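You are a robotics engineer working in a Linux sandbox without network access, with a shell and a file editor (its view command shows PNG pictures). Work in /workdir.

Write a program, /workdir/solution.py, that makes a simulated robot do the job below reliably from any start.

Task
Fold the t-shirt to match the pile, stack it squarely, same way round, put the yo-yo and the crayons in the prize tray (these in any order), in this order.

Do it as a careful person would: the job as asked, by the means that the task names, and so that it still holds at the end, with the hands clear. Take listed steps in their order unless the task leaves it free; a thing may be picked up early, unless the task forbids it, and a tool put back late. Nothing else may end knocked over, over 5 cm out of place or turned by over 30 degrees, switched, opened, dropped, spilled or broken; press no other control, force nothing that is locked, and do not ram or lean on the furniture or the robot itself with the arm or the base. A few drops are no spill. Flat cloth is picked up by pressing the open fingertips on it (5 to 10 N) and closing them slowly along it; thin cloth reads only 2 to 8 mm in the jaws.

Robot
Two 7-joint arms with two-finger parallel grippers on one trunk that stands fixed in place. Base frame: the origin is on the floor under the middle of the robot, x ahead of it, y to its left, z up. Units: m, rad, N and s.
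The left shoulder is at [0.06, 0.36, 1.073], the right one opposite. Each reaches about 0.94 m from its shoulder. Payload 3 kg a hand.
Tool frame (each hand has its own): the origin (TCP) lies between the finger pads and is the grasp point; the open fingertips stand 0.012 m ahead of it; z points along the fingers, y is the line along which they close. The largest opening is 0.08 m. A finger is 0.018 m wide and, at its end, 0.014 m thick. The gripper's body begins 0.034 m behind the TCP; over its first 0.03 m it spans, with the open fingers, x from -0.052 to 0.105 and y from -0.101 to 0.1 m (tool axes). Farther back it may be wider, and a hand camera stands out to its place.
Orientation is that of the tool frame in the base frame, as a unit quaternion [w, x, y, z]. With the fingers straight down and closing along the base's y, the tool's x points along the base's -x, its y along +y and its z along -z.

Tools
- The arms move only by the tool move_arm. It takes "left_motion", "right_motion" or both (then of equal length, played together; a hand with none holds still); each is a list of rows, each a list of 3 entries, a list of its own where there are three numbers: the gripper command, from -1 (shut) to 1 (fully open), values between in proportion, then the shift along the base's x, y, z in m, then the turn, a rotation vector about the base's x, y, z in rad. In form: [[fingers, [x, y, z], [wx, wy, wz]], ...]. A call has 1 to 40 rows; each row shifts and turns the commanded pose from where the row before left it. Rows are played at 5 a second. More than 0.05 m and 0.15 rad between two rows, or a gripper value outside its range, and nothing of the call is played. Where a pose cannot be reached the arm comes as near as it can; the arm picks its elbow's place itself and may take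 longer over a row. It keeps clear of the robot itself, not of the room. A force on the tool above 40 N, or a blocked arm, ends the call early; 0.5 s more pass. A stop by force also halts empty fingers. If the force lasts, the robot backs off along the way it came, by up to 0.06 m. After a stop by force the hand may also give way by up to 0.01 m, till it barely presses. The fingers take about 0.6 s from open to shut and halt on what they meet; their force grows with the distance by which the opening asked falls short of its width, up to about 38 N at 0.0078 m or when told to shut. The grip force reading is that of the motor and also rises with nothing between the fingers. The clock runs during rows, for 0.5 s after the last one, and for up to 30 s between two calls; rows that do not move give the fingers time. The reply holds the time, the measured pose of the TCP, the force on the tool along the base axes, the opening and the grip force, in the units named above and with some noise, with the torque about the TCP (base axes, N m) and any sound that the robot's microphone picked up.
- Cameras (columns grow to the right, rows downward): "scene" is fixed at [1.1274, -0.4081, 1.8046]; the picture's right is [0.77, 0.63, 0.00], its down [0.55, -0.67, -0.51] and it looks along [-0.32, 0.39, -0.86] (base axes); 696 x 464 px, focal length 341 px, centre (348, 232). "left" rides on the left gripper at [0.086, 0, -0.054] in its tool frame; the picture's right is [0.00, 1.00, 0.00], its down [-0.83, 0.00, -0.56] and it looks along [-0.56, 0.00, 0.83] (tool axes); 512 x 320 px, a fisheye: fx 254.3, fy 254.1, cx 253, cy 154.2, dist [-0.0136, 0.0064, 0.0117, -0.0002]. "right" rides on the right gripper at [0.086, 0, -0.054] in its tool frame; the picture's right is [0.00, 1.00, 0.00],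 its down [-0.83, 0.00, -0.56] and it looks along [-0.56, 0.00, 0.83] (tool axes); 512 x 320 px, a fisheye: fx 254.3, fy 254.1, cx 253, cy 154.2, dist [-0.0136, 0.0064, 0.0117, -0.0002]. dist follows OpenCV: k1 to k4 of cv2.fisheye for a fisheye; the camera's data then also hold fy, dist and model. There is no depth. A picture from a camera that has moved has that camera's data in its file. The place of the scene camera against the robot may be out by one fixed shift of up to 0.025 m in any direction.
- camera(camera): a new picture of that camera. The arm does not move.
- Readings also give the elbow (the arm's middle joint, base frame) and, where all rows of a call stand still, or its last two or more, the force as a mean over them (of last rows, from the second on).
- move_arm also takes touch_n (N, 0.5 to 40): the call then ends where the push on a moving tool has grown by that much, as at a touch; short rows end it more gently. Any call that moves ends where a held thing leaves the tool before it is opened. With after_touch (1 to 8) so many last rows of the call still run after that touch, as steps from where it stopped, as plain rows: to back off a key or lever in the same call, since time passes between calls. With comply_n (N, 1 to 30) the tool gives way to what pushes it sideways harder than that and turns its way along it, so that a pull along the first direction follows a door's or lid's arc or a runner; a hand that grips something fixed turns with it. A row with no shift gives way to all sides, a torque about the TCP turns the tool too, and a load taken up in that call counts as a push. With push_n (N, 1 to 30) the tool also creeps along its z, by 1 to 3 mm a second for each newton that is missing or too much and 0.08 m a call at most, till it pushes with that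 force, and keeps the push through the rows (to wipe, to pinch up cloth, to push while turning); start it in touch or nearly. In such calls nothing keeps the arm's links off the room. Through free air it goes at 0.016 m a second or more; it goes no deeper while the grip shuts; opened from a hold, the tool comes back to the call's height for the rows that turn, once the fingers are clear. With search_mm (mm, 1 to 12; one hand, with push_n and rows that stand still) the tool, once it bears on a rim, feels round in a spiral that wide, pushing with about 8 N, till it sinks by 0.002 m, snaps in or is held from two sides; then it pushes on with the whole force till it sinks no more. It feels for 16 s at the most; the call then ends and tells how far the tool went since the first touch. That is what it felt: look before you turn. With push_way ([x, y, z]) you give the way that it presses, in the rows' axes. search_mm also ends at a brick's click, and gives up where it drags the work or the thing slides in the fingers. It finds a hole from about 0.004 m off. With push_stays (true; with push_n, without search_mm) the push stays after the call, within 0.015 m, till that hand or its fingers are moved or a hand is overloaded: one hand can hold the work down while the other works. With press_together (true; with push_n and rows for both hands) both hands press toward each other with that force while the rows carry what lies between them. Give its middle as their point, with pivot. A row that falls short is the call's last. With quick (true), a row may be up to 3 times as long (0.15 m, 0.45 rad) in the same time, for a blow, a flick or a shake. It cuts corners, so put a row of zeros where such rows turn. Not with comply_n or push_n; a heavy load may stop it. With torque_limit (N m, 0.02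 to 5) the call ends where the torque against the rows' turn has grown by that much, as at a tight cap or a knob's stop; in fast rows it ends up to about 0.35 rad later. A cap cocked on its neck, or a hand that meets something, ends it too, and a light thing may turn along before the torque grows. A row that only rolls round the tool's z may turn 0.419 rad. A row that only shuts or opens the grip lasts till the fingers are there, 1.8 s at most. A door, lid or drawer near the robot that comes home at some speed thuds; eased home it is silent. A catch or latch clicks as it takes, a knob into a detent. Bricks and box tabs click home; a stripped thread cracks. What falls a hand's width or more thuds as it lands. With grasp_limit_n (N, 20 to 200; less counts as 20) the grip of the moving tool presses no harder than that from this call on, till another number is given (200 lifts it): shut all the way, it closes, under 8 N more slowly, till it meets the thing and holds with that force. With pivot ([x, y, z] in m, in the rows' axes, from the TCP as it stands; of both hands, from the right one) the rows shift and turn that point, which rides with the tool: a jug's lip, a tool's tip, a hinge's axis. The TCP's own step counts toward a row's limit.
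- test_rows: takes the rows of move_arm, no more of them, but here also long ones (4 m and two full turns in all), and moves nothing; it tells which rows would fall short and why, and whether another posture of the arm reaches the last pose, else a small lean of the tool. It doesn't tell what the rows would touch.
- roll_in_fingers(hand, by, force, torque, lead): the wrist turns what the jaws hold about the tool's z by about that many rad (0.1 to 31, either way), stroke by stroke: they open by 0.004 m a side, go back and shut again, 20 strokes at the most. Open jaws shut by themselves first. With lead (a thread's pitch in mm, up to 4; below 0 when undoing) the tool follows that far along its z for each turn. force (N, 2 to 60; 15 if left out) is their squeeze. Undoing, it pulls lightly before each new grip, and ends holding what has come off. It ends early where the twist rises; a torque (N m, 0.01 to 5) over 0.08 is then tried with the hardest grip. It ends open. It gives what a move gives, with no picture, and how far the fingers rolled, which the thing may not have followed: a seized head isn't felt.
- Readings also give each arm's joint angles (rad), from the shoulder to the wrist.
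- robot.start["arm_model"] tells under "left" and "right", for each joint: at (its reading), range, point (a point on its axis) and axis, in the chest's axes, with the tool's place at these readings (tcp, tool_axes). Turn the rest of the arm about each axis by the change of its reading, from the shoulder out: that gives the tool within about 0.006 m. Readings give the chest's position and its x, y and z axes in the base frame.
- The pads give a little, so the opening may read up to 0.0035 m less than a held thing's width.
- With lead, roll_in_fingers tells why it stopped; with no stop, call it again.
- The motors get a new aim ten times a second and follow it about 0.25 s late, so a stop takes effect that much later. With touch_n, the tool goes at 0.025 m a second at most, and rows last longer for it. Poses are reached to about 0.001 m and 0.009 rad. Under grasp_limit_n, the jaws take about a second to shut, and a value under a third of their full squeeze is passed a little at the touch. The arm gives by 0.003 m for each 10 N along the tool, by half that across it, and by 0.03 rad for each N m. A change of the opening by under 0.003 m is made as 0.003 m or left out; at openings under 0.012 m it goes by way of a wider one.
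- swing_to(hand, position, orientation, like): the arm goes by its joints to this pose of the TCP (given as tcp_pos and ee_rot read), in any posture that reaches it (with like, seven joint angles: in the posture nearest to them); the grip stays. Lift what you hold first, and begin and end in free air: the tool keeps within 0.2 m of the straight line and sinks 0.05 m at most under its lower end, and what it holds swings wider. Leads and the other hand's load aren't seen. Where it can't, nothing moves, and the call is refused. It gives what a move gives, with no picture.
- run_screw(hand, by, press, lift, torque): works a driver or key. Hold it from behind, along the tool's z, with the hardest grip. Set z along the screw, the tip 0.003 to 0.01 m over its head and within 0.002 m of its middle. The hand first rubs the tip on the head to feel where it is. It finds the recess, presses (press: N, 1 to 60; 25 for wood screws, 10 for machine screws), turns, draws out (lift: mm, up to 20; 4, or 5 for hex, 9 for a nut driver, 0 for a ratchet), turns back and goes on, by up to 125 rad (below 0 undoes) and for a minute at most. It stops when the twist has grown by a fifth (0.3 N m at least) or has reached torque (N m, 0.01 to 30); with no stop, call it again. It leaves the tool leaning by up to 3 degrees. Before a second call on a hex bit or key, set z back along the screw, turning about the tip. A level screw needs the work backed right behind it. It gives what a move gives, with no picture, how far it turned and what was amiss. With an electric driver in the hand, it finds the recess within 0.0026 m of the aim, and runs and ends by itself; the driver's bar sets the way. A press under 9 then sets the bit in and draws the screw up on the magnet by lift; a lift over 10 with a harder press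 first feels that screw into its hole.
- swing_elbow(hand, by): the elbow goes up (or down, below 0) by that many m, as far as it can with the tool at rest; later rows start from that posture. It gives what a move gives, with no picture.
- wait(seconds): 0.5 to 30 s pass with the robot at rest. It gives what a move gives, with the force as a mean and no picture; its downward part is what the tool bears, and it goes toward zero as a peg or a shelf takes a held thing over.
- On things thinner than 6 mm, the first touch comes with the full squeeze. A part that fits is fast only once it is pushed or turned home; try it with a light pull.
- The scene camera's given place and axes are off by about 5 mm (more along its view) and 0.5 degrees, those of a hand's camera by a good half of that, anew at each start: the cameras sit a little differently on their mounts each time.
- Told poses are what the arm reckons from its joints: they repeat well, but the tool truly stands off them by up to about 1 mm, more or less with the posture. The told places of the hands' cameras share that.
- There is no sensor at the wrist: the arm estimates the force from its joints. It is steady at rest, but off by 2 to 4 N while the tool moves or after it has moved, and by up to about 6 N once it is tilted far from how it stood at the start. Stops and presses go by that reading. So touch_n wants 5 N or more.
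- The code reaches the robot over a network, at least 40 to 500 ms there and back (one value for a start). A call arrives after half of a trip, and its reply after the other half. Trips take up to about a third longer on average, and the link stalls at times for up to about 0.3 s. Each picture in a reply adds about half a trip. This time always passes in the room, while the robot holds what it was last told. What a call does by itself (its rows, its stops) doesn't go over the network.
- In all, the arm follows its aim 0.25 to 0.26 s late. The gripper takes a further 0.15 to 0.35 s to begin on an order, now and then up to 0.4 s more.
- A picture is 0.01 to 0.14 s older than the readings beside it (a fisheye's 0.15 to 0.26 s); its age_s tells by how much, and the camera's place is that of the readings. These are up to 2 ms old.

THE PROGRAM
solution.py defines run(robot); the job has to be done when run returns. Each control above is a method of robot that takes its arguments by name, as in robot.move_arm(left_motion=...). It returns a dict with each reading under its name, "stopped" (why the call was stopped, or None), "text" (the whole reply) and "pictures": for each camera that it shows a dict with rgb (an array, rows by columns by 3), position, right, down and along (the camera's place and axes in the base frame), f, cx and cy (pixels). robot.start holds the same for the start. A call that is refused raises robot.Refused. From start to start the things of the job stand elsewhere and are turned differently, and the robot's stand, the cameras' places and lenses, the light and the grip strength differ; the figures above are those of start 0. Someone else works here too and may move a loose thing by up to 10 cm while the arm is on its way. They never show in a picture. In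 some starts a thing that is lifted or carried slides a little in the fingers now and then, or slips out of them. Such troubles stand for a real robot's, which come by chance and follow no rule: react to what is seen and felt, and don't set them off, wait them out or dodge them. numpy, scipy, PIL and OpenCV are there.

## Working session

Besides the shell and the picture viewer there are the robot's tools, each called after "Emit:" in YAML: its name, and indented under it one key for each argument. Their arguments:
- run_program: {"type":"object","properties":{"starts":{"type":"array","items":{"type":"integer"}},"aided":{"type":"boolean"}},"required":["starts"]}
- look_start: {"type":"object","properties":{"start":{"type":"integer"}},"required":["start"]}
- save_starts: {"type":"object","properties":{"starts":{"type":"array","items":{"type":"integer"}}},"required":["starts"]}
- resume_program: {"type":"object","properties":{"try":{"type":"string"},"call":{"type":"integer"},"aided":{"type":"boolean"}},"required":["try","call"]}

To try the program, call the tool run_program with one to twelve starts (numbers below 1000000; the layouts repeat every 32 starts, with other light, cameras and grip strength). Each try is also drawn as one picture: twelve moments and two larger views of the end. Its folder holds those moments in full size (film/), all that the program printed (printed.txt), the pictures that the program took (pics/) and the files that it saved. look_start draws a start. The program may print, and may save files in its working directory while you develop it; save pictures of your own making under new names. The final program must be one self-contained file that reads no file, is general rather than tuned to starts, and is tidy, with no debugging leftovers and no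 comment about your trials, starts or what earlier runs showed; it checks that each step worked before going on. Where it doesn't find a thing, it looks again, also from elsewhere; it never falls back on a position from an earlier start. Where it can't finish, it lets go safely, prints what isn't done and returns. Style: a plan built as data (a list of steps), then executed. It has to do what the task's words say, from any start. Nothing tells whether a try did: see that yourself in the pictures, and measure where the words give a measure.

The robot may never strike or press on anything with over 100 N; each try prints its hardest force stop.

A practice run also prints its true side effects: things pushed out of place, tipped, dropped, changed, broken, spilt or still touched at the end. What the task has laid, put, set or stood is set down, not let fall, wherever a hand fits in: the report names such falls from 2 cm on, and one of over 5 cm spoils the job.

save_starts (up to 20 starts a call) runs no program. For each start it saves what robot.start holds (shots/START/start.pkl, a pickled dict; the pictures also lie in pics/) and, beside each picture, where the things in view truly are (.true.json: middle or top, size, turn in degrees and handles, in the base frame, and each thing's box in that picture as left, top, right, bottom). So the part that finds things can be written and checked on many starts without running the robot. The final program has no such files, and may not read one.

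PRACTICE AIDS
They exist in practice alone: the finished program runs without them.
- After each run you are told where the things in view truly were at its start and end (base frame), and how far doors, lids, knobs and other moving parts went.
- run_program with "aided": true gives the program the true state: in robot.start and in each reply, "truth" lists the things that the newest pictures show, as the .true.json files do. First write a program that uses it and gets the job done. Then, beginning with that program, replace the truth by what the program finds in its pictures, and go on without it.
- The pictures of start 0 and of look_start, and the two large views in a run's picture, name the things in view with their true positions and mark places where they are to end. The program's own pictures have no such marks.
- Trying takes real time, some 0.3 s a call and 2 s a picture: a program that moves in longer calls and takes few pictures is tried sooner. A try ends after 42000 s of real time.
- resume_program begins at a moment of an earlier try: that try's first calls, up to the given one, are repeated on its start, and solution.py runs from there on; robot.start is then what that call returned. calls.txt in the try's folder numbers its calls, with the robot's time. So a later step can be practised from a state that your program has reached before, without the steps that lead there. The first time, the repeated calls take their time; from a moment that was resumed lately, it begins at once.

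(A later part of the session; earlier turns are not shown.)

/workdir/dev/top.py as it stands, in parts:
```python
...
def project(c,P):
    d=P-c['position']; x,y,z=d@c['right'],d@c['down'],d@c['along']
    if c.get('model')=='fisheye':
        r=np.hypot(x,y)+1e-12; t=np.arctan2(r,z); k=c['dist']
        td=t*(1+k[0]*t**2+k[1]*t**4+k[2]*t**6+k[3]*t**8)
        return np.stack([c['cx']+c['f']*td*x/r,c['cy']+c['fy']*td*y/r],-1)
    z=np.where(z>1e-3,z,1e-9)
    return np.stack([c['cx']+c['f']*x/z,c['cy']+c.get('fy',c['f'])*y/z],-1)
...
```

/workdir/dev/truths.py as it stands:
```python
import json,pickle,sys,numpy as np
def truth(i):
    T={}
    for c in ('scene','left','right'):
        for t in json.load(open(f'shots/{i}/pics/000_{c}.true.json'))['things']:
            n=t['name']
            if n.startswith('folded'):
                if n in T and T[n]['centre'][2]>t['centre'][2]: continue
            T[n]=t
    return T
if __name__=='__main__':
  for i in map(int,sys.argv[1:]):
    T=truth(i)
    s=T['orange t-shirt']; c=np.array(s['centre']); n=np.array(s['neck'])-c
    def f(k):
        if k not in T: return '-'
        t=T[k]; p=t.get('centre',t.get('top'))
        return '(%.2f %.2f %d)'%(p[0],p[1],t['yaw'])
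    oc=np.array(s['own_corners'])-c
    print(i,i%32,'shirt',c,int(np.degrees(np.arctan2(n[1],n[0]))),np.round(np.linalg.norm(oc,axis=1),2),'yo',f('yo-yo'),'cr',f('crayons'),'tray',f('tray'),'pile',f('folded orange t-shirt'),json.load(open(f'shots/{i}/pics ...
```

View /workdir/tmp/a.png

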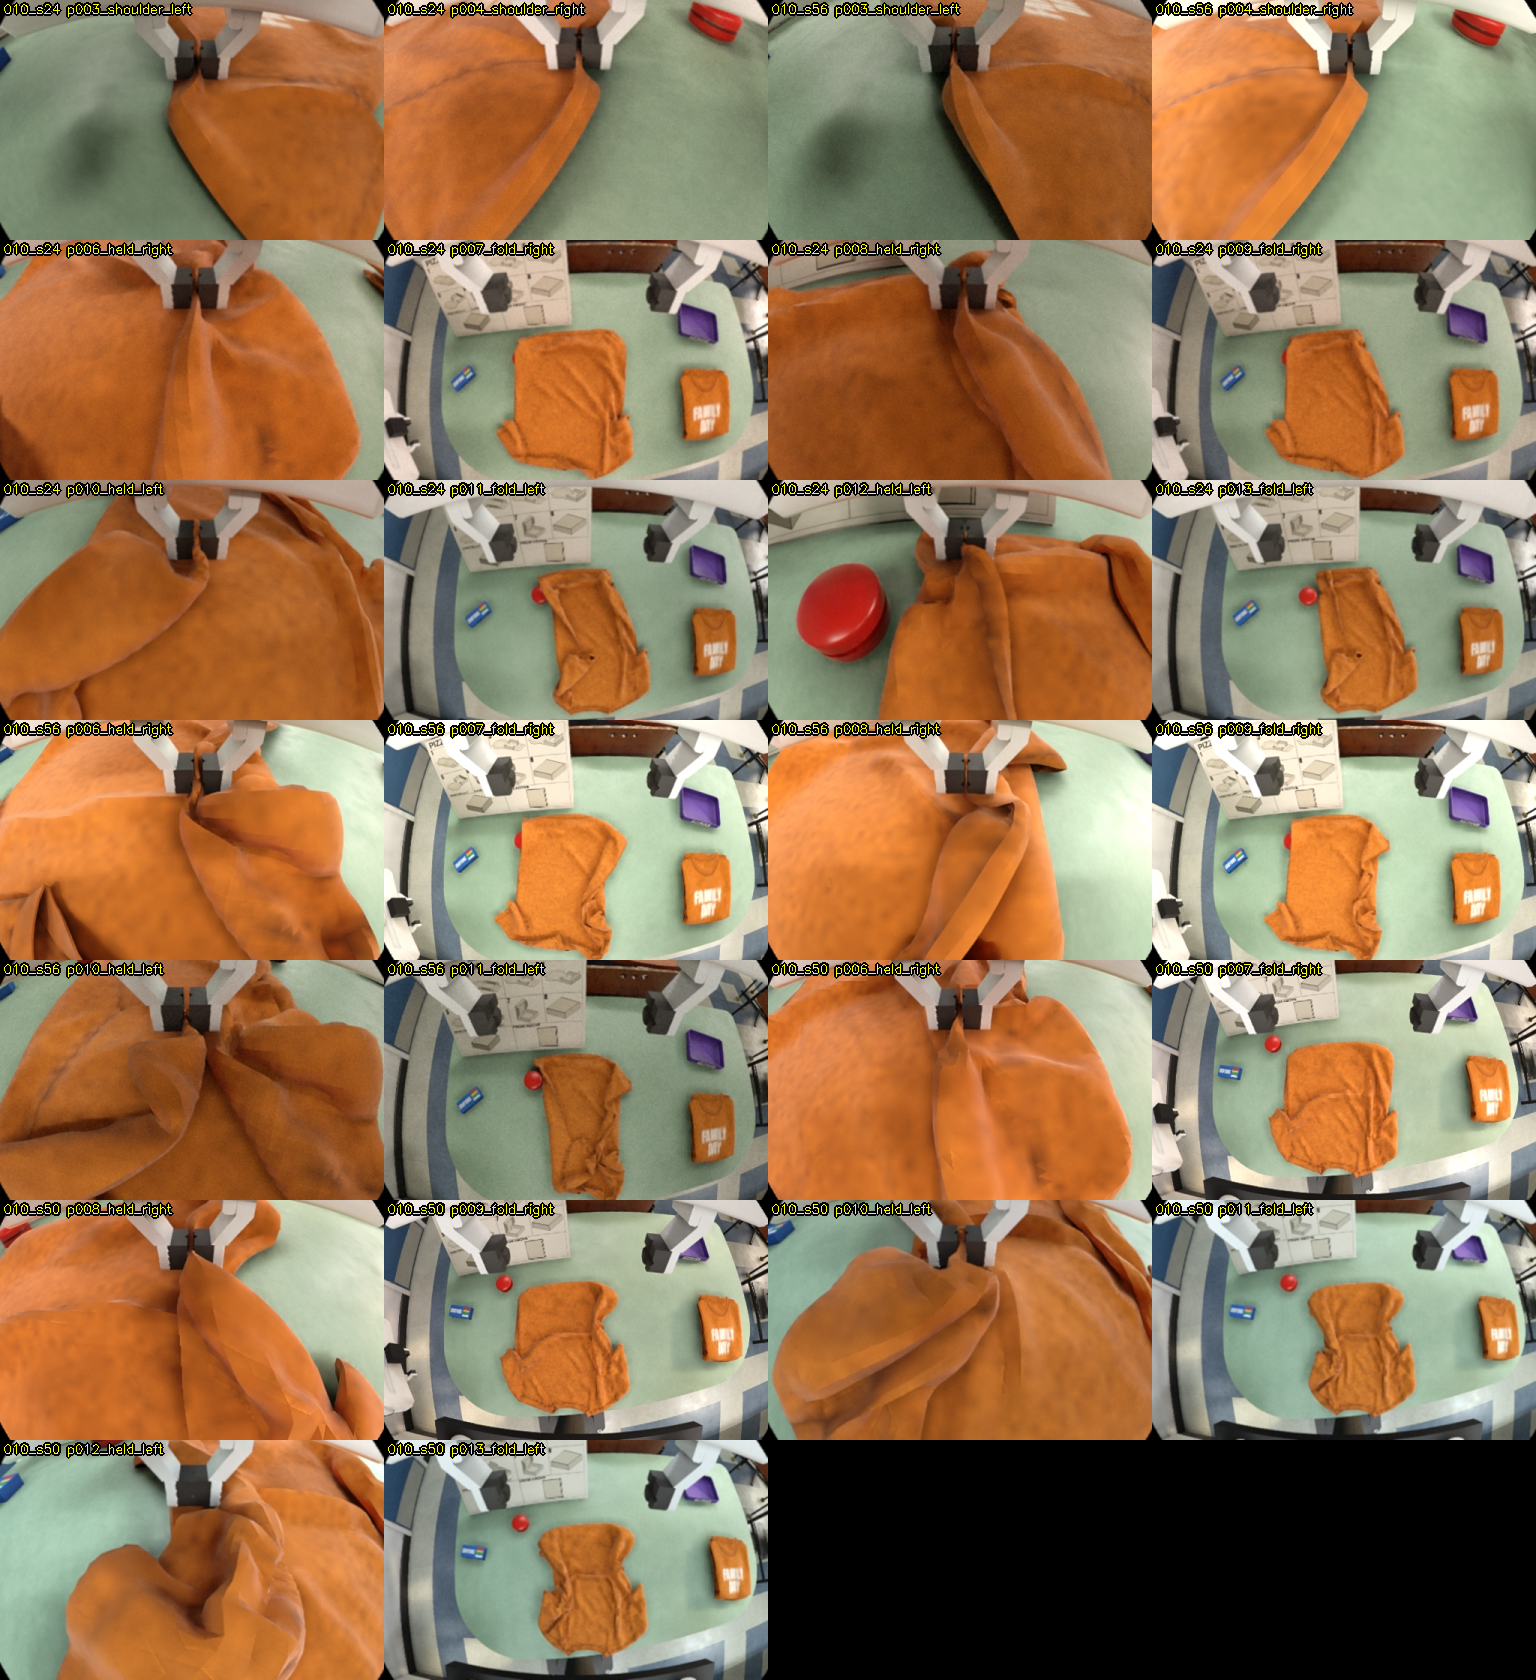

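View /workdir/tmp/b.png

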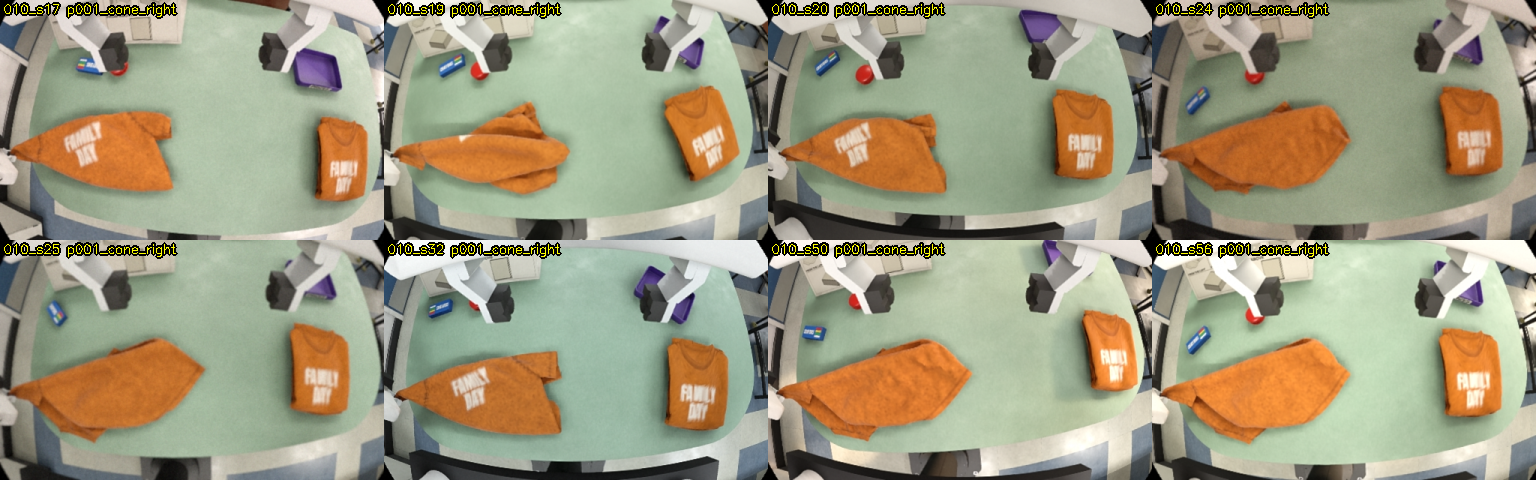

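```bash
cd /workdir
python3 - <<'EOF'
import sys,pickle,cv2,numpy as np
sys.path.insert(0,'dev')
from top import *
ims=[]
for s,z in ((56,0.748),(25,0.752)):
    c=pickle.load(open(f'runs/010_start{s}/p002_diag_right.pkl','rb'))
    sh=[t for t in c['truth'] if t['name']=='orange t-shirt'][0]
    C=np.array(sh['own_corners']+[sh['neck']])[:,:2]
    e=(C[2]-C[3]);e/=np.linalg.norm(e);n=np.array([e[1],-e[0]]);o=C[4]
    print(np.round((C-o)@np.array([e,n]).T,3))
    A,B=np.meshgrid(np.arange(-0.32,0.32,0.001),np.arange(-0.08,0.48,0.001))
    Pw=np.dstack([o[0]+A*e[0]+B*n[0],o[1]+A*e[1]+B*n[1],np.full_like(A,z)])
    uv=project(c,Pw).astype(np.float32)
    im=cv2.remap(np.ascontiguousarray(c['rgb'][...,::-1]),uv[...,0],uv[...,1],cv2.INTER_CUBIC)
    for a in range(20,640,50):
        for b in range(30,560,50): cv2.circle(im,(a,b),1 if (a,b)!=(320,80) else 3,(0,0,0),-1)
    ims.append(im)
cv2.imwrite('tmp/a.png',np.hstack(ims))
EOF
```

```text
[[ 0.105  0.232]
 [ 0.139  0.447]
 [ 0.26   0.106]
 [-0.263  0.106]
 [ 0.     0.   ]]
[[ 0.112  0.2  ]
 [ 0.149  0.461]
 [ 0.265  0.102]
 [-0.265  0.102]
 [ 0.     0.   ]]
```

View /workdir/tmp/a.png

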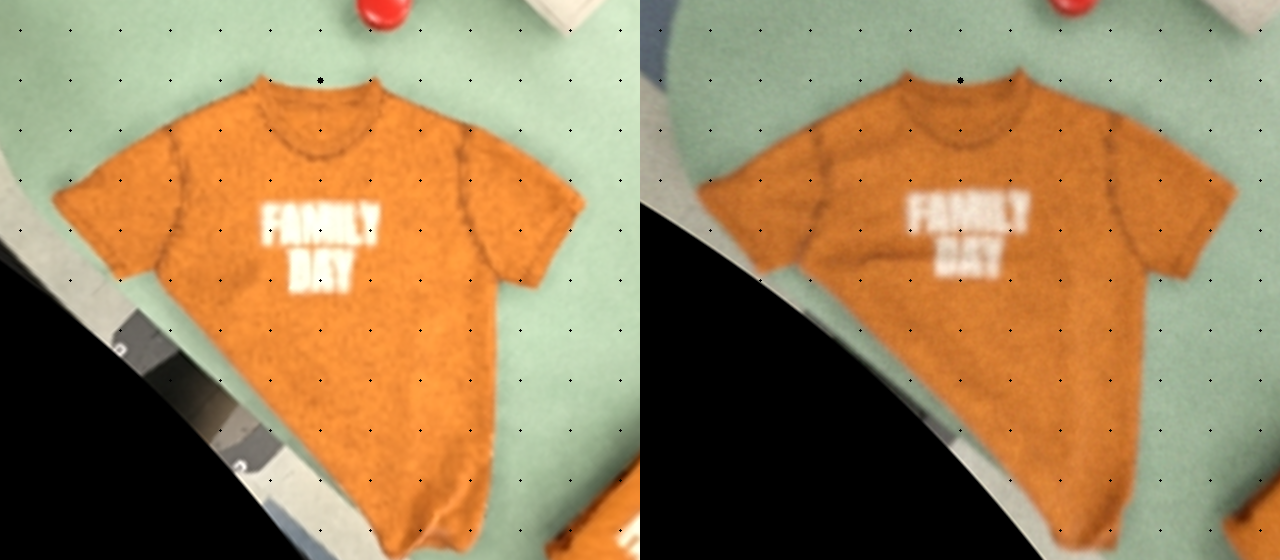

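```bash
cd /workdir
python3 - <<'EOF'
import sys,os,pickle,cv2,numpy as np,json
sys.path.insert(0,'dev')
from top import *
from truths import truth
S={}
for i in sorted(map(int,os.listdir('shots'))):
    d=pickle.load(open(f'shots/{i}/start.pkl','rb')); T=truth(i)
    for cam,c in d['pictures'].items():
        names={t['name']:t for t in json.load(open(f'shots/{i}/pics/000_{cam}.true.json'))['things']}
        hsv=cv2.cvtColor(cv2.GaussianBlur(c['rgb'].astype(np.float32)/255,(0,0),0.8),cv2.COLOR_RGB2HSV)
        pts={}
        if 'orange t-shirt' in names: pts['shirt']=np.array(T['orange t-shirt']['centre'])+np.c_[np.random.uniform(-.05,.05,(60,2)),np.zeros(60)]
        if 'yo-yo' in names: pts['yo']=np.array(T['yo-yo']['centre'])+np.c_[np.random.uniform(-.012,.012,(60,2)),np.zeros(60)]
        if 'tray' in names: pts['tray']=np.array(T['tray']['top'])+np.c_[np.random.uniform(-.04,.04,(60,2)),np.full(60,.01)]
        if 'crayons' in names: pts['cr']=np.array(T['crayons']['centre'])+np.c_[np.random.uniform(-.012,.012,(60,2)),np.full(60,.0)]
        pts['table']=(np.array(T['tray']['top'])+T['orange t-shirt']['centre'])/2+np.c_[np.random.uniform(-.1,.1,(60,2)),np.full(60,-.01)]
        for k,p in pts.items():
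            uv=project(c,p).round().astype(int); H,W=hsv.shape[:2]
            if (uv<0).any() or (uv[:,0]>=W).any() or (uv[:,1]>=(H if cam=='scene' else 200)).any(): continue
            S.setdefault((k,cam=='scene'),[]).append(hsv[uv[:,1],uv[:,0]])
np.set_printoptions(precision=2,suppress=True,linewidth=200)
for k,v in sorted(S.items()):
    a=np.concatenate(v); 
    if k[0]=='yo': a[:,0]=(a[:,0]+180)%360-180
    print(k,len(v),*[np.percentile(a[:,j],[1,5,50,95,99]) for j in range(3)])
EOF
```

```text
('cr', False) 173 [ 38.1  164.17 214.7  221.36 258.47] [0.02 0.05 0.35 0.71 0.75] [0.44 0.52 0.73 0.9  0.96]
('cr', True) 112 [ 18.2   67.62 214.6  237.37 344.68] [0.02 0.07 0.44 0.75 0.81] [0.13 0.32 0.63 0.86 0.93]
('shirt', False) 149 [18.02 21.16 25.77 28.56 30.04] [0.28 0.58 0.77 0.87 0.91] [0.3  0.41 0.69 0.9  0.96]
('shirt', True) 112 [18.84 22.09 26.31 28.89 33.14] [0.34 0.63 0.76 0.83 0.89] [0.37 0.49 0.74 0.92 0.99]
('table', False) 119 [ 66.68  77.39 107.27 145.73 155.63] [0.07 0.1  0.14 0.18 0.2 ] [0.54 0.61 0.74 0.9  0.99]
('table', True) 112 [ 73.28  86.65 109.99 142.02 147.54] [0.09 0.11 0.15 0.18 0.21] [0.59 0.64 0.74 0.86 0.95]
('tray', False) 54 [248.18 253.07 263.4  273.16 278.32] [0.15 0.22 0.44 0.56 0.61] [0.34 0.41 0.59 0.75 0.84]
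('tray', True) 112 [248.48 255.75 262.56 270.14 274.87] [0.2  0.32 0.5  0.59 0.63] [0.38 0.44 0.58 0.71 0.78]
('yo', False) 168 [0.55 1.96 3.48 4.91 6.32] [0.4  0.53 0.83 0.87 0.89] [0.55 0.62 0.77 0.92 0.99]
('yo', True) 112 [  1.61   2.41   4.04  65.19 127.77] [0.15 0.19 0.8  0.87 0.9 ] [0.34 0.44 0.73 0.92 0.98]
```

```bash
cd /workdir && ls dev runs && cat dev/core.py
```

```text
dev:
base0.py
core.py
e1.py
e2.py
e3.py
e4.py
flat_aided.py
last.sh
mont.py
tablefit.py
top.py
truths.py

runs:
003_start24
004_start24
004_start56
004_start88
009_start17
009_start19
009_start20
009_start24
009_start25
009_start32
009_start50
009_start56
010_start17
010_start19
010_start20
010_start24
010_start25
010_start32
010_start50
010_start56
import time, pickle, os, sys, json
import numpy as np, cv2
from scipy.spatial.transform import Rotation as Rot

HANDS = ('left', 'right')
SIDE = {'left': 1, 'right': -1}
SHOULDER = {'left': np.array([0.06, 0.36, 1.073]), 'right': np.array([0.06, -0.36, 1.073])}
def rot(v): return Rot.from_rotvec(v).as_matrix()
DOWN = np.diag([-1., 1., -1.])
def P(xy, z): return np.array([xy[0], xy[1], z])
def unit(v): v = np.asarray(v, float); return v / np.linalg.norm(v)
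def ang(v): return np.arctan2(v[1], v[0])
def way(a): return np.array([np.cos(a), np.sin(a)])
def wrap(a, per=2*np.pi): return (a + per / 2) % per - per / 2
def orient(yaw, lean): return rot([lean[1], -lean[0], 0]) @ rot([0, 0, yaw]) @ DOWN
def stretch(h, p, lean):
    t = np.hypot(*lean); z = np.append(np.asarray(lean) * np.sinc(t / np.pi), -np.cos(t))
    d = p - 0.207 * z - SHOULDER[h]; a = d @ z
    return np.hypot(a, np.sqrt(max(d @ d - a * a, 0)) - 0.088)
def auto_lean(h, p, along=None, base=(0, 0)):
    out = unit((p - SHOULDER[h])[:2]); base = np.array(base, float)
    e = out if along is None else along * np.sign(along @ out)
    s = stretch(h, p, base)
    if 0.26 <= s <= 0.69: return base
    best = None
    for t in np.arange(0.02, 0.72, 0.02) * (1 if s > 0.5 else -1):
        q = stretch(h, p, base + t * e); bad = max(0.26 - q, q - 0.69)
        if best is None or bad < best[0]: best = bad, base + t * e
        if bad <= 0: break
    return best[1]
def pose(h, p, yaw, lean=None, level=False):
    p = np.array(p, float)
    return np.r_[p, yaw, auto_lean(h, p, way(yaw) if level else None, (0, 0) if lean is None else lean)]
def view(h, target, dist, yaw=0, pitch=0.42):
    lean = -pitch * way(yaw); R = orient(yaw, lean)
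    v = R @ (np.array([-0.56, 0, 0.83]) * np.cos(0.17) + np.array([0.83, 0, 0.56]) * np.sin(0.17))
    return pose(h, np.array(target) - v * dist - R @ np.array([0.086, 0, -0.054]), yaw, lean)
def pick_yaw(h, p, yaw, near):
    az = ang(np.array(p[:2]) - SHOULDER[h][:2])
    c = [yaw + k * np.pi for k in range(-3, 4) if -3.4 < SIDE[h] * (yaw + k * np.pi - az) < 1.85]
    return min(c, key=lambda y: abs(y - near))
LOG = open('log.txt', 'w') if os.path.basename(os.path.dirname(os.getcwd())) == 'runs' else sys.stdout
def log(*a): print(*a, file=LOG, flush=True)
np.set_printoptions(precision=3, suppress=True, linewidth=200)
class Short(Exception): pass

class Bot:
    def __init__(s, robot):
        s.r = robot; s.last = robot.start; s.n = 0; s.calls = 0
        s.gap = {h: (0. if robot.start[h+'_grasp_force'] > 3 else robot.start[h+'_gripper_width']) for h in HANDS}
        s.t0 = time.time(); s.T = {}
        s.note(robot.start)
    def note(s, d):
        for t in sorted(d.get('truth') or [], key=lambda t: t.get('centre', [0, 0, 0])[2]): s.T[t['name']] = t
    def corners(s): return np.array(s.T['orange t-shirt']['own_corners'] + [s.T['orange t-shirt']['neck']])
    def pos(s, h): return np.array(s.last[h + '_tcp_pos'])
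    def R(s, h):
        w, x, y, z = s.last[h + '_ee_rot']; return Rot.from_quat([x, y, z, w]).as_matrix()
    def at(s, h):
        p, R = s.pos(h), s.R(h); z = R[:, 2]; t = np.arccos(np.clip(-z[2], -1, 1))
        lean = z[:2] / np.sinc(t / np.pi)
        yaw = ang(-(rot([lean[1], -lean[0], 0]).T @ R)[:, 0]); mid = ang(p - SHOULDER[h]) - SIDE[h] * 0.785
        return np.r_[p, mid + wrap(yaw - mid), lean]
    def rows(s, tag='rows', **kw):
        s.last = d = s.r.move_arm(**kw); s.calls += 1
        log('%3d %-8s t=%.1f r=%.0f' % (s.calls, tag, d['clock'], time.time() - s.t0), *['%s %s F%s w%.1f g%.0f' % (h[0], np.array(d[h + '_tcp_pos']), d[h + '_contact_force'], d[h + '_gripper_width']*1e3, d[h + '_grasp_force']) for h in HANDS if h+'_motion' in kw], (d['stopped'] or '').replace('the force on the tool changed by as much as was asked; the commanded pose now lies on the row\'s line, as far along as the tool got','touch')[:110])
        return d
    def go(s, tag='go', speed=0.24, turn=0.70, hold=0, **kw):
        paths = {h: np.atleast_2d(kw.pop(h)) for h in HANDS if h in kw}
        at = {h: s.at(h) for h in paths}; rows = {h: [] for h in paths}
        for k in range(max(map(len, paths.values()))):
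            to = {h: path[min(k, len(path) - 1)] for h, path in paths.items()}
            n = int(np.ceil(max(max(np.linalg.norm((to[h] - at[h])[:3]) / speed, (np.linalg.norm((to[h] - at[h])[3:]) + 0.2 * np.linalg.norm((to[h] - at[h])[4:])) / turn, 0.01) for h in paths) * 5))
            for h in paths:
                q = np.linspace(at[h], to[h], n + 1); Rs = [orient(a[3], a[4:]) for a in q]
                rows[h] += [[float(np.clip(s.gap[h] / 0.04 - 1, -1, 1)), (q[i + 1] - q[i])[:3].tolist(), Rot.from_matrix(Rs[i + 1] @ Rs[i].T).as_rotvec().tolist()] for i in range(n)]
            at = to
        for h in paths: rows[h] += [[rows[h][-1][0], [0, 0, 0], [0, 0, 0]]] * hold
        N = len(next(iter(rows.values())))
        for i in range(0, N, 40):
            s.rows(tag, **{h + '_motion': r[i:i+40] for h, r in rows.items()}, **kw)
            if s.last['stopped'] or 'out of reach' in s.last['text']: break
        for h in paths:
            e = np.linalg.norm(s.pos(h) - at[h][:3])
            if e > 0.008 and 'touch_n' not in kw:
                log('   SHORT', h, round(e, 3), [l[:200] for l in s.last['text'].split('\n') if 'reach' in l])
                if e > 0.04: raise Short(tag)
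        return s.last
    def jaws(s, tag='jaws', n=1, hold=0, wiggle=False, **kw):
        goals = {h: kw.pop(h) for h in HANDS if h in kw}
        r = {h + '_motion': [[float(np.clip(g / 0.04 - 1, -1, 1)), [0, 0, 0], [0, 0, wiggle * 0.01 * (-1) ** i]] for i, g in enumerate(list(np.linspace(s.gap[h], v, n + 1)[1:]) + [v] * hold)] for h, v in goals.items()}
        s.gap.update(goals)
        return s.rows(tag, **r, **kw)
    def look(s, cam, tag=''):
        d = s.r.camera(camera=cam); s.calls += 1
        p = d['pictures'][cam]; s.note(d); s.n += 1
        pickle.dump(dict(p, truth=d.get('truth'), read={k: v for k, v in s.last.items() if k not in ('pictures', 'text')}), open('p%03d_%s_%s.pkl' % (s.n, tag, cam), 'wb'))
        cv2.imwrite('p%03d_%s_%s.png' % (s.n, tag, cam), p['rgb'][..., ::-1])
        sh = s.T.get('orange t-shirt')
        log('%3d look' % s.calls, s.n, cam, tag, *([sh['own_corners'], sh['neck'], sh['lies_open'], sh['top_z']] if sh else []))
        return p
    def pinch(s, zt, gap=0.04, press=6, ck={}, **goals):
        """goals: hand=(xy,yaw)"""
        for h in goals: s.gap[h] = gap
        low = {h: pose(h, P(xy, zt + 0.024), yaw, level=True) for h, (xy, yaw) in goals.items()}
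        s.go('above', **{h: [pose(h, q[:3] + [0, 0, 0.06], q[3], q[4:]), q] for h, q in low.items()})
        for h, q in low.items():
            s.go('touch', speed=0.02, touch_n=press, **{h: q - [0, 0, 0.02, 0, 0, 0]})
        s.jaws('pinch', **{h: 0. for h in goals}, **ck)
    def up(s, h, dz): q = s.at(h); return pose(h, q[:3] + [0, 0, dz], q[3], q[4:])
def run(robot):
    try: main(robot)
    except Short as e: print('short', e)
```

```bash
cd /workdir && cat dev/flat_aided.py dev/e4.py dev/top.py dev/mont.py dev/truths.py
```

```text
def flatten(b, ck={}):
    zt = b.T['yo-yo']['foot_top_z'][0]
    H = np.array(b.T['orange t-shirt']['centre'])
    pile = np.array(b.T['folded orange t-shirt']['centre']) if 'folded orange t-shirt' in b.T else H + [0, -0.66, 0]
    x0 = (H[0] + pile[0]) / 2 - 0.19; y0 = pile[1] + 0.14
    c = b.corners()[3]
    L = lambda x, y, z, yaw: pose('left', [x, y, zt + z], yaw)
    R = lambda x, y, z, yaw: pose('right', [x, y, zt + z], yaw)
    b.go(right=view('right', [x0 + 0.15, y0 - 0.2, zt], 0.5), left=L(c[0] + 0.05, c[1], 0.2, 0))
    b.pinch(zt, gap=0.05, ck=ck, left=(c[:2] + [0.015, 0], 0))
    b.go('lift', left=[L(c[0] + 0.05, c[1] - 0.05, 0.4, 0), L(x0 + 0.15, y0 + 0.17, 0.56, -0.5), L(x0 + 0.14, y0 + 0.28, 0.35, -0.5), L(x0 + 0.13, y0 + 0.47, 0.17, -0.5), L(x0 + 0.12, y0 + 0.70, 0.10, -0.5)])
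    b.go(right=view('right', [x0 + 0.15, y0 + 0.2, zt], 0.45))
    b.look('right', 'cone')
    c = b.corners()[1]; d = unit(b.pos('left')[:2] - c[:2])
    b.pinch(zt, gap=0.05, ck=ck, right=(c[:2] + 0.025 * d, ang(d) - np.pi / 2))
    ym = y0 + 0.30; s = 0.25
    way_ = [(x0 + 0.22, 0.38), (x0 + 0.40, 0.38), (x0 + 0.32, 0.22), (x0 + 0.18, 0.09), (x0 + 0.03, 0.035)]
    b.go('diag', left=[L(x, ym + s, z, -1.4) for x, z in way_], right=[R(x, ym - s, z, 0) for x, z in way_])
    b.jaws(left=0.06, right=0.08)
    b.go(left=[b.up('left', 0.1), L(x0 + 0.15, ym + 0.35, 0.25, -1)], right=[b.up('right', 0.1), view('right', [x0 + 0.2, ym, zt], 0.58)])
    b.look('right', 'diag')
    C = b.corners()[:, :2]; neck = C[4]
    a = ang(C[2] - neck) + np.arctan2(0.11, 0.26); e = way(a); n = way(a + np.pi / 2)
    sl, sr = neck - 0.14 * e - 0.045 * n, neck + 0.14 * e - 0.045 * n
    b.pinch(zt, gap=0.04, ck=ck, left=(sl, pick_yaw('left', sl, a, -1.57)), right=(sr, pick_yaw('right', sr, a, 1.57)))
    b.look('left', 'shoulder'); b.look('right', 'shoulder')
    s = 0.135
    way_ = [(x0 + 0.33, 0.3), (x0 + 0.44, 0.46), (x0 + 0.38, 0.28), (x0 + 0.22, 0.10), (x0 + 0.06, 0.03)]
    b.go('lay', left=[L(x, ym + s, z, -1.57) for x, z in way_], right=[R(x, ym - s, z, 1.57) for x, z in way_])
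    b.jaws(left=0.04, right=0.04)
    b.gap['right'] = 0.08
    b.go(left=[b.up('left', 0.1), L(x0 + 0.15, ym + 0.35, 0.25, -1)], right=[b.up('right', 0.1), view('right', [x0 + 0.25, ym, zt], 0.6)])
    b.look('right', 'flat')
    return zt, x0, ym
def main(robot):
    b = Bot(robot)
    st = int(os.getcwd().split('start')[-1]); k = STARTS.index(st)
    ck = [{}, dict(grasp_limit_n=25), dict(push_n=7), dict(wiggle=True, hold=5)][k % 4]
    zt, x0, ym = flatten(b, ck)
    C = b.corners()[:, :2]; neck = C[4]; hem = (C[0] + C[1]) / 2
    ax = unit(hem - neck); lat = np.array([-ax[1], ax[0]]); mid = (neck + hem) / 2
    half = (0.098, 0.09)[k // 4]
    def flip(h, p, inset):
        sgn = SIDE[h]
        yaw = pick_yaw(h, p, ang(ax), 0)
        b.pinch(zt, gap=0.035, ck=ck, **{h: (p, yaw)})
        r = sgn * (p - mid) @ lat - half
        f = p - sgn * r * lat
        path = [pose(h, P(f + sgn * lat * r * np.cos(t), zt + 0.016 + 0.016 * t / np.pi + 0.6 * r * np.sin(t)), yaw, level=True) for t in np.linspace(0, np.pi, 9)[1:]]
        b.go('flip', speed=0.15, **{h: path})
        b.look(h, 'held')
        b.jaws(**{h: 0.025})
        b.go(**{h: [b.up(h, 0.06), view(h, P(mid + sgn * 0.1 * lat, zt), 0.55)]})
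        b.gap[h] = 0.08
        b.go(**{h: view(h, P(mid + sgn * 0.03 * lat, zt), 0.56)}, hold=3)
        b.look(h, 'fold')
    for h, o in (('right', 'left'), ('left', 'right')):
        sgn = SIDE[h]
        C = b.corners()[:, :2]
        hc = max(C[:2], key=lambda c: sgn * c @ lat); sc = max(C[2:4], key=lambda c: sgn * c @ lat)
        flip(h, sc - sgn * 0.03 * lat + 0.03 * ax, 0)
        C = b.corners()[:, :2]; hc = max(C[:2], key=lambda c: sgn * c @ lat)
        flip(h, hc - sgn * (0.004, 0.014)[h == 'left'] * lat - (0.03, 0.08)[k % 2] * ax, 0)
        b.go(**{h: pose(h, [0.45, ym + sgn * 0.4, zt + 0.4], 0)})
STARTS = [24, 56, 32, 50, 20, 25, 17, 19]
import numpy as np, cv2, pickle, json
def project(c,P):
    d=P-c['position']; x,y,z=d@c['right'],d@c['down'],d@c['along']
    if c.get('model')=='fisheye':
        r=np.hypot(x,y)+1e-12; t=np.arctan2(r,z); k=c['dist']
        td=t*(1+k[0]*t**2+k[1]*t**4+k[2]*t**6+k[3]*t**8)
        return np.stack([c['cx']+c['f']*td*x/r,c['cy']+c['fy']*td*y/r],-1)
    z=np.where(z>1e-3,z,1e-9)
    return np.stack([c['cx']+c['f']*x/z,c['cy']+c.get('fy',c['f'])*y/z],-1)
def ortho(c,z,x0=0.0,x1=1.4,y0=-1.1,y1=1.0,res=0.005):
    X,Y=np.meshgrid(np.arange(x1,x0,-res),np.arange(y1,y0,-res),indexing='ij')
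    uv=project(c,np.stack([X,Y,np.full_like(X,z)],-1)).astype(np.float32)
    return cv2.remap(np.ascontiguousarray(c['rgb'][...,::-1]),uv[...,0],uv[...,1],cv2.INTER_LINEAR)
if __name__=='__main__':
    ims=[]
    for i in [0,1,2,5,6,7,11,16,21,23,24,27]:
        d=pickle.load(open(f'shots/{i}/start.pkl','rb'))
        im=ortho(d['pictures']['scene'],0.74)
        px=lambda x,y:(int((1.0-y)/0.005),int((1.4-x)/0.005))
        for y in (0.36,-0.36):
            cv2.circle(im,px(0.06,y),int(0.79/0.005),(0,0,255),1);cv2.circle(im,px(0.06,y),int(0.88/0.005),(255,0,0),1)
        for x in np.arange(0,1.4,0.2):
            for y in np.arange(-1,1,0.2): cv2.circle(im,px(x,y),1,(0,0,0),-1)
        cv2.putText(im,str(i),(5,25),0,0.8,(0,0,255),2)
        ims.append(im)
    cv2.imwrite('tmp/a.png',np.vstack([np.hstack(ims[j:j+3]) for j in range(0,12,3)]))
    for i in range(32):
        d=pickle.load(open(f'shots/{i}/start.pkl','rb')); c=d['pictures']['scene']; l=d['pictures']['left']
        print(i,c['position'],c['f'],c.get('dist'),c['rgb'].shape,l['f'],l['rgb'].shape,d['left_tcp_pos'],d['right_tcp_pos'],d['chest position'])
import sys,glob,cv2,numpy as np,os
# mont.py out scale cols files...
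out,sc,cols=sys.argv[1],float(sys.argv[2]),int(sys.argv[3])
ims=[]
for f in sys.argv[4:]:
    im=cv2.imread(f)
    if im is None: continue
    if f.endswith('_left.png') or f.endswith('_right.png'): im=im[::-1,::-1].copy()
    if ims:
        H,W=ims[0].shape[:2]; k=min(W/im.shape[1],H/im.shape[0])
        r=cv2.resize(im,None,fx=k,fy=k,interpolation=cv2.INTER_AREA if k<1 else cv2.INTER_CUBIC)[:H,:W]
        im=np.zeros_like(ims[0]); im[:r.shape[0],:r.shape[1]]=r
    else: im=cv2.resize(im,None,fx=sc,fy=sc,interpolation=cv2.INTER_AREA if sc<1 else cv2.INTER_CUBIC)
    parts=f.split('/'); lab=(parts[1].replace('start','s')+' ' if parts[0]=='runs' else '')+os.path.basename(f)[:-4]
    cv2.putText(im,lab,(3,13),0,0.42,(0,0,0),3);cv2.putText(im,lab,(3,13),0,0.42,(0,255,255),1)
    ims.append(im)
while len(ims)%cols: ims.append(np.zeros_like(ims[0]))
cv2.imwrite(out,np.vstack([np.hstack(ims[i:i+cols]) for i in range(0,len(ims),cols)]))
import json,pickle,sys,numpy as np
def truth(i):
    T={}
    for c in ('scene','left','right'):
        for t in json.load(open(f'shots/{i}/pics/000_{c}.true.json'))['things']:
            n=t['name']
            if n.startswith('folded'):
                if n in T and T[n]['centre'][2]>t['centre'][2]: continue
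            T[n]=t
    return T
if __name__=='__main__':
  for i in map(int,sys.argv[1:]):
    T=truth(i)
    s=T['orange t-shirt']; c=np.array(s['centre']); n=np.array(s['neck'])-c
    def f(k):
        if k not in T: return '-'
        t=T[k]; p=t.get('centre',t.get('top'))
        return '(%.2f %.2f %d)'%(p[0],p[1],t['yaw'])
    oc=np.array(s['own_corners'])-c
    print(i,i%32,'shirt',c,int(np.degrees(np.arctan2(n[1],n[0]))),np.round(np.linalg.norm(oc,axis=1),2),'yo',f('yo-yo'),'cr',f('crayons'),'tray',f('tray'),'pile',f('folded orange t-shirt'),json.load(open(f'shots/{i}/pics/000_scene.json'))['position'])
```

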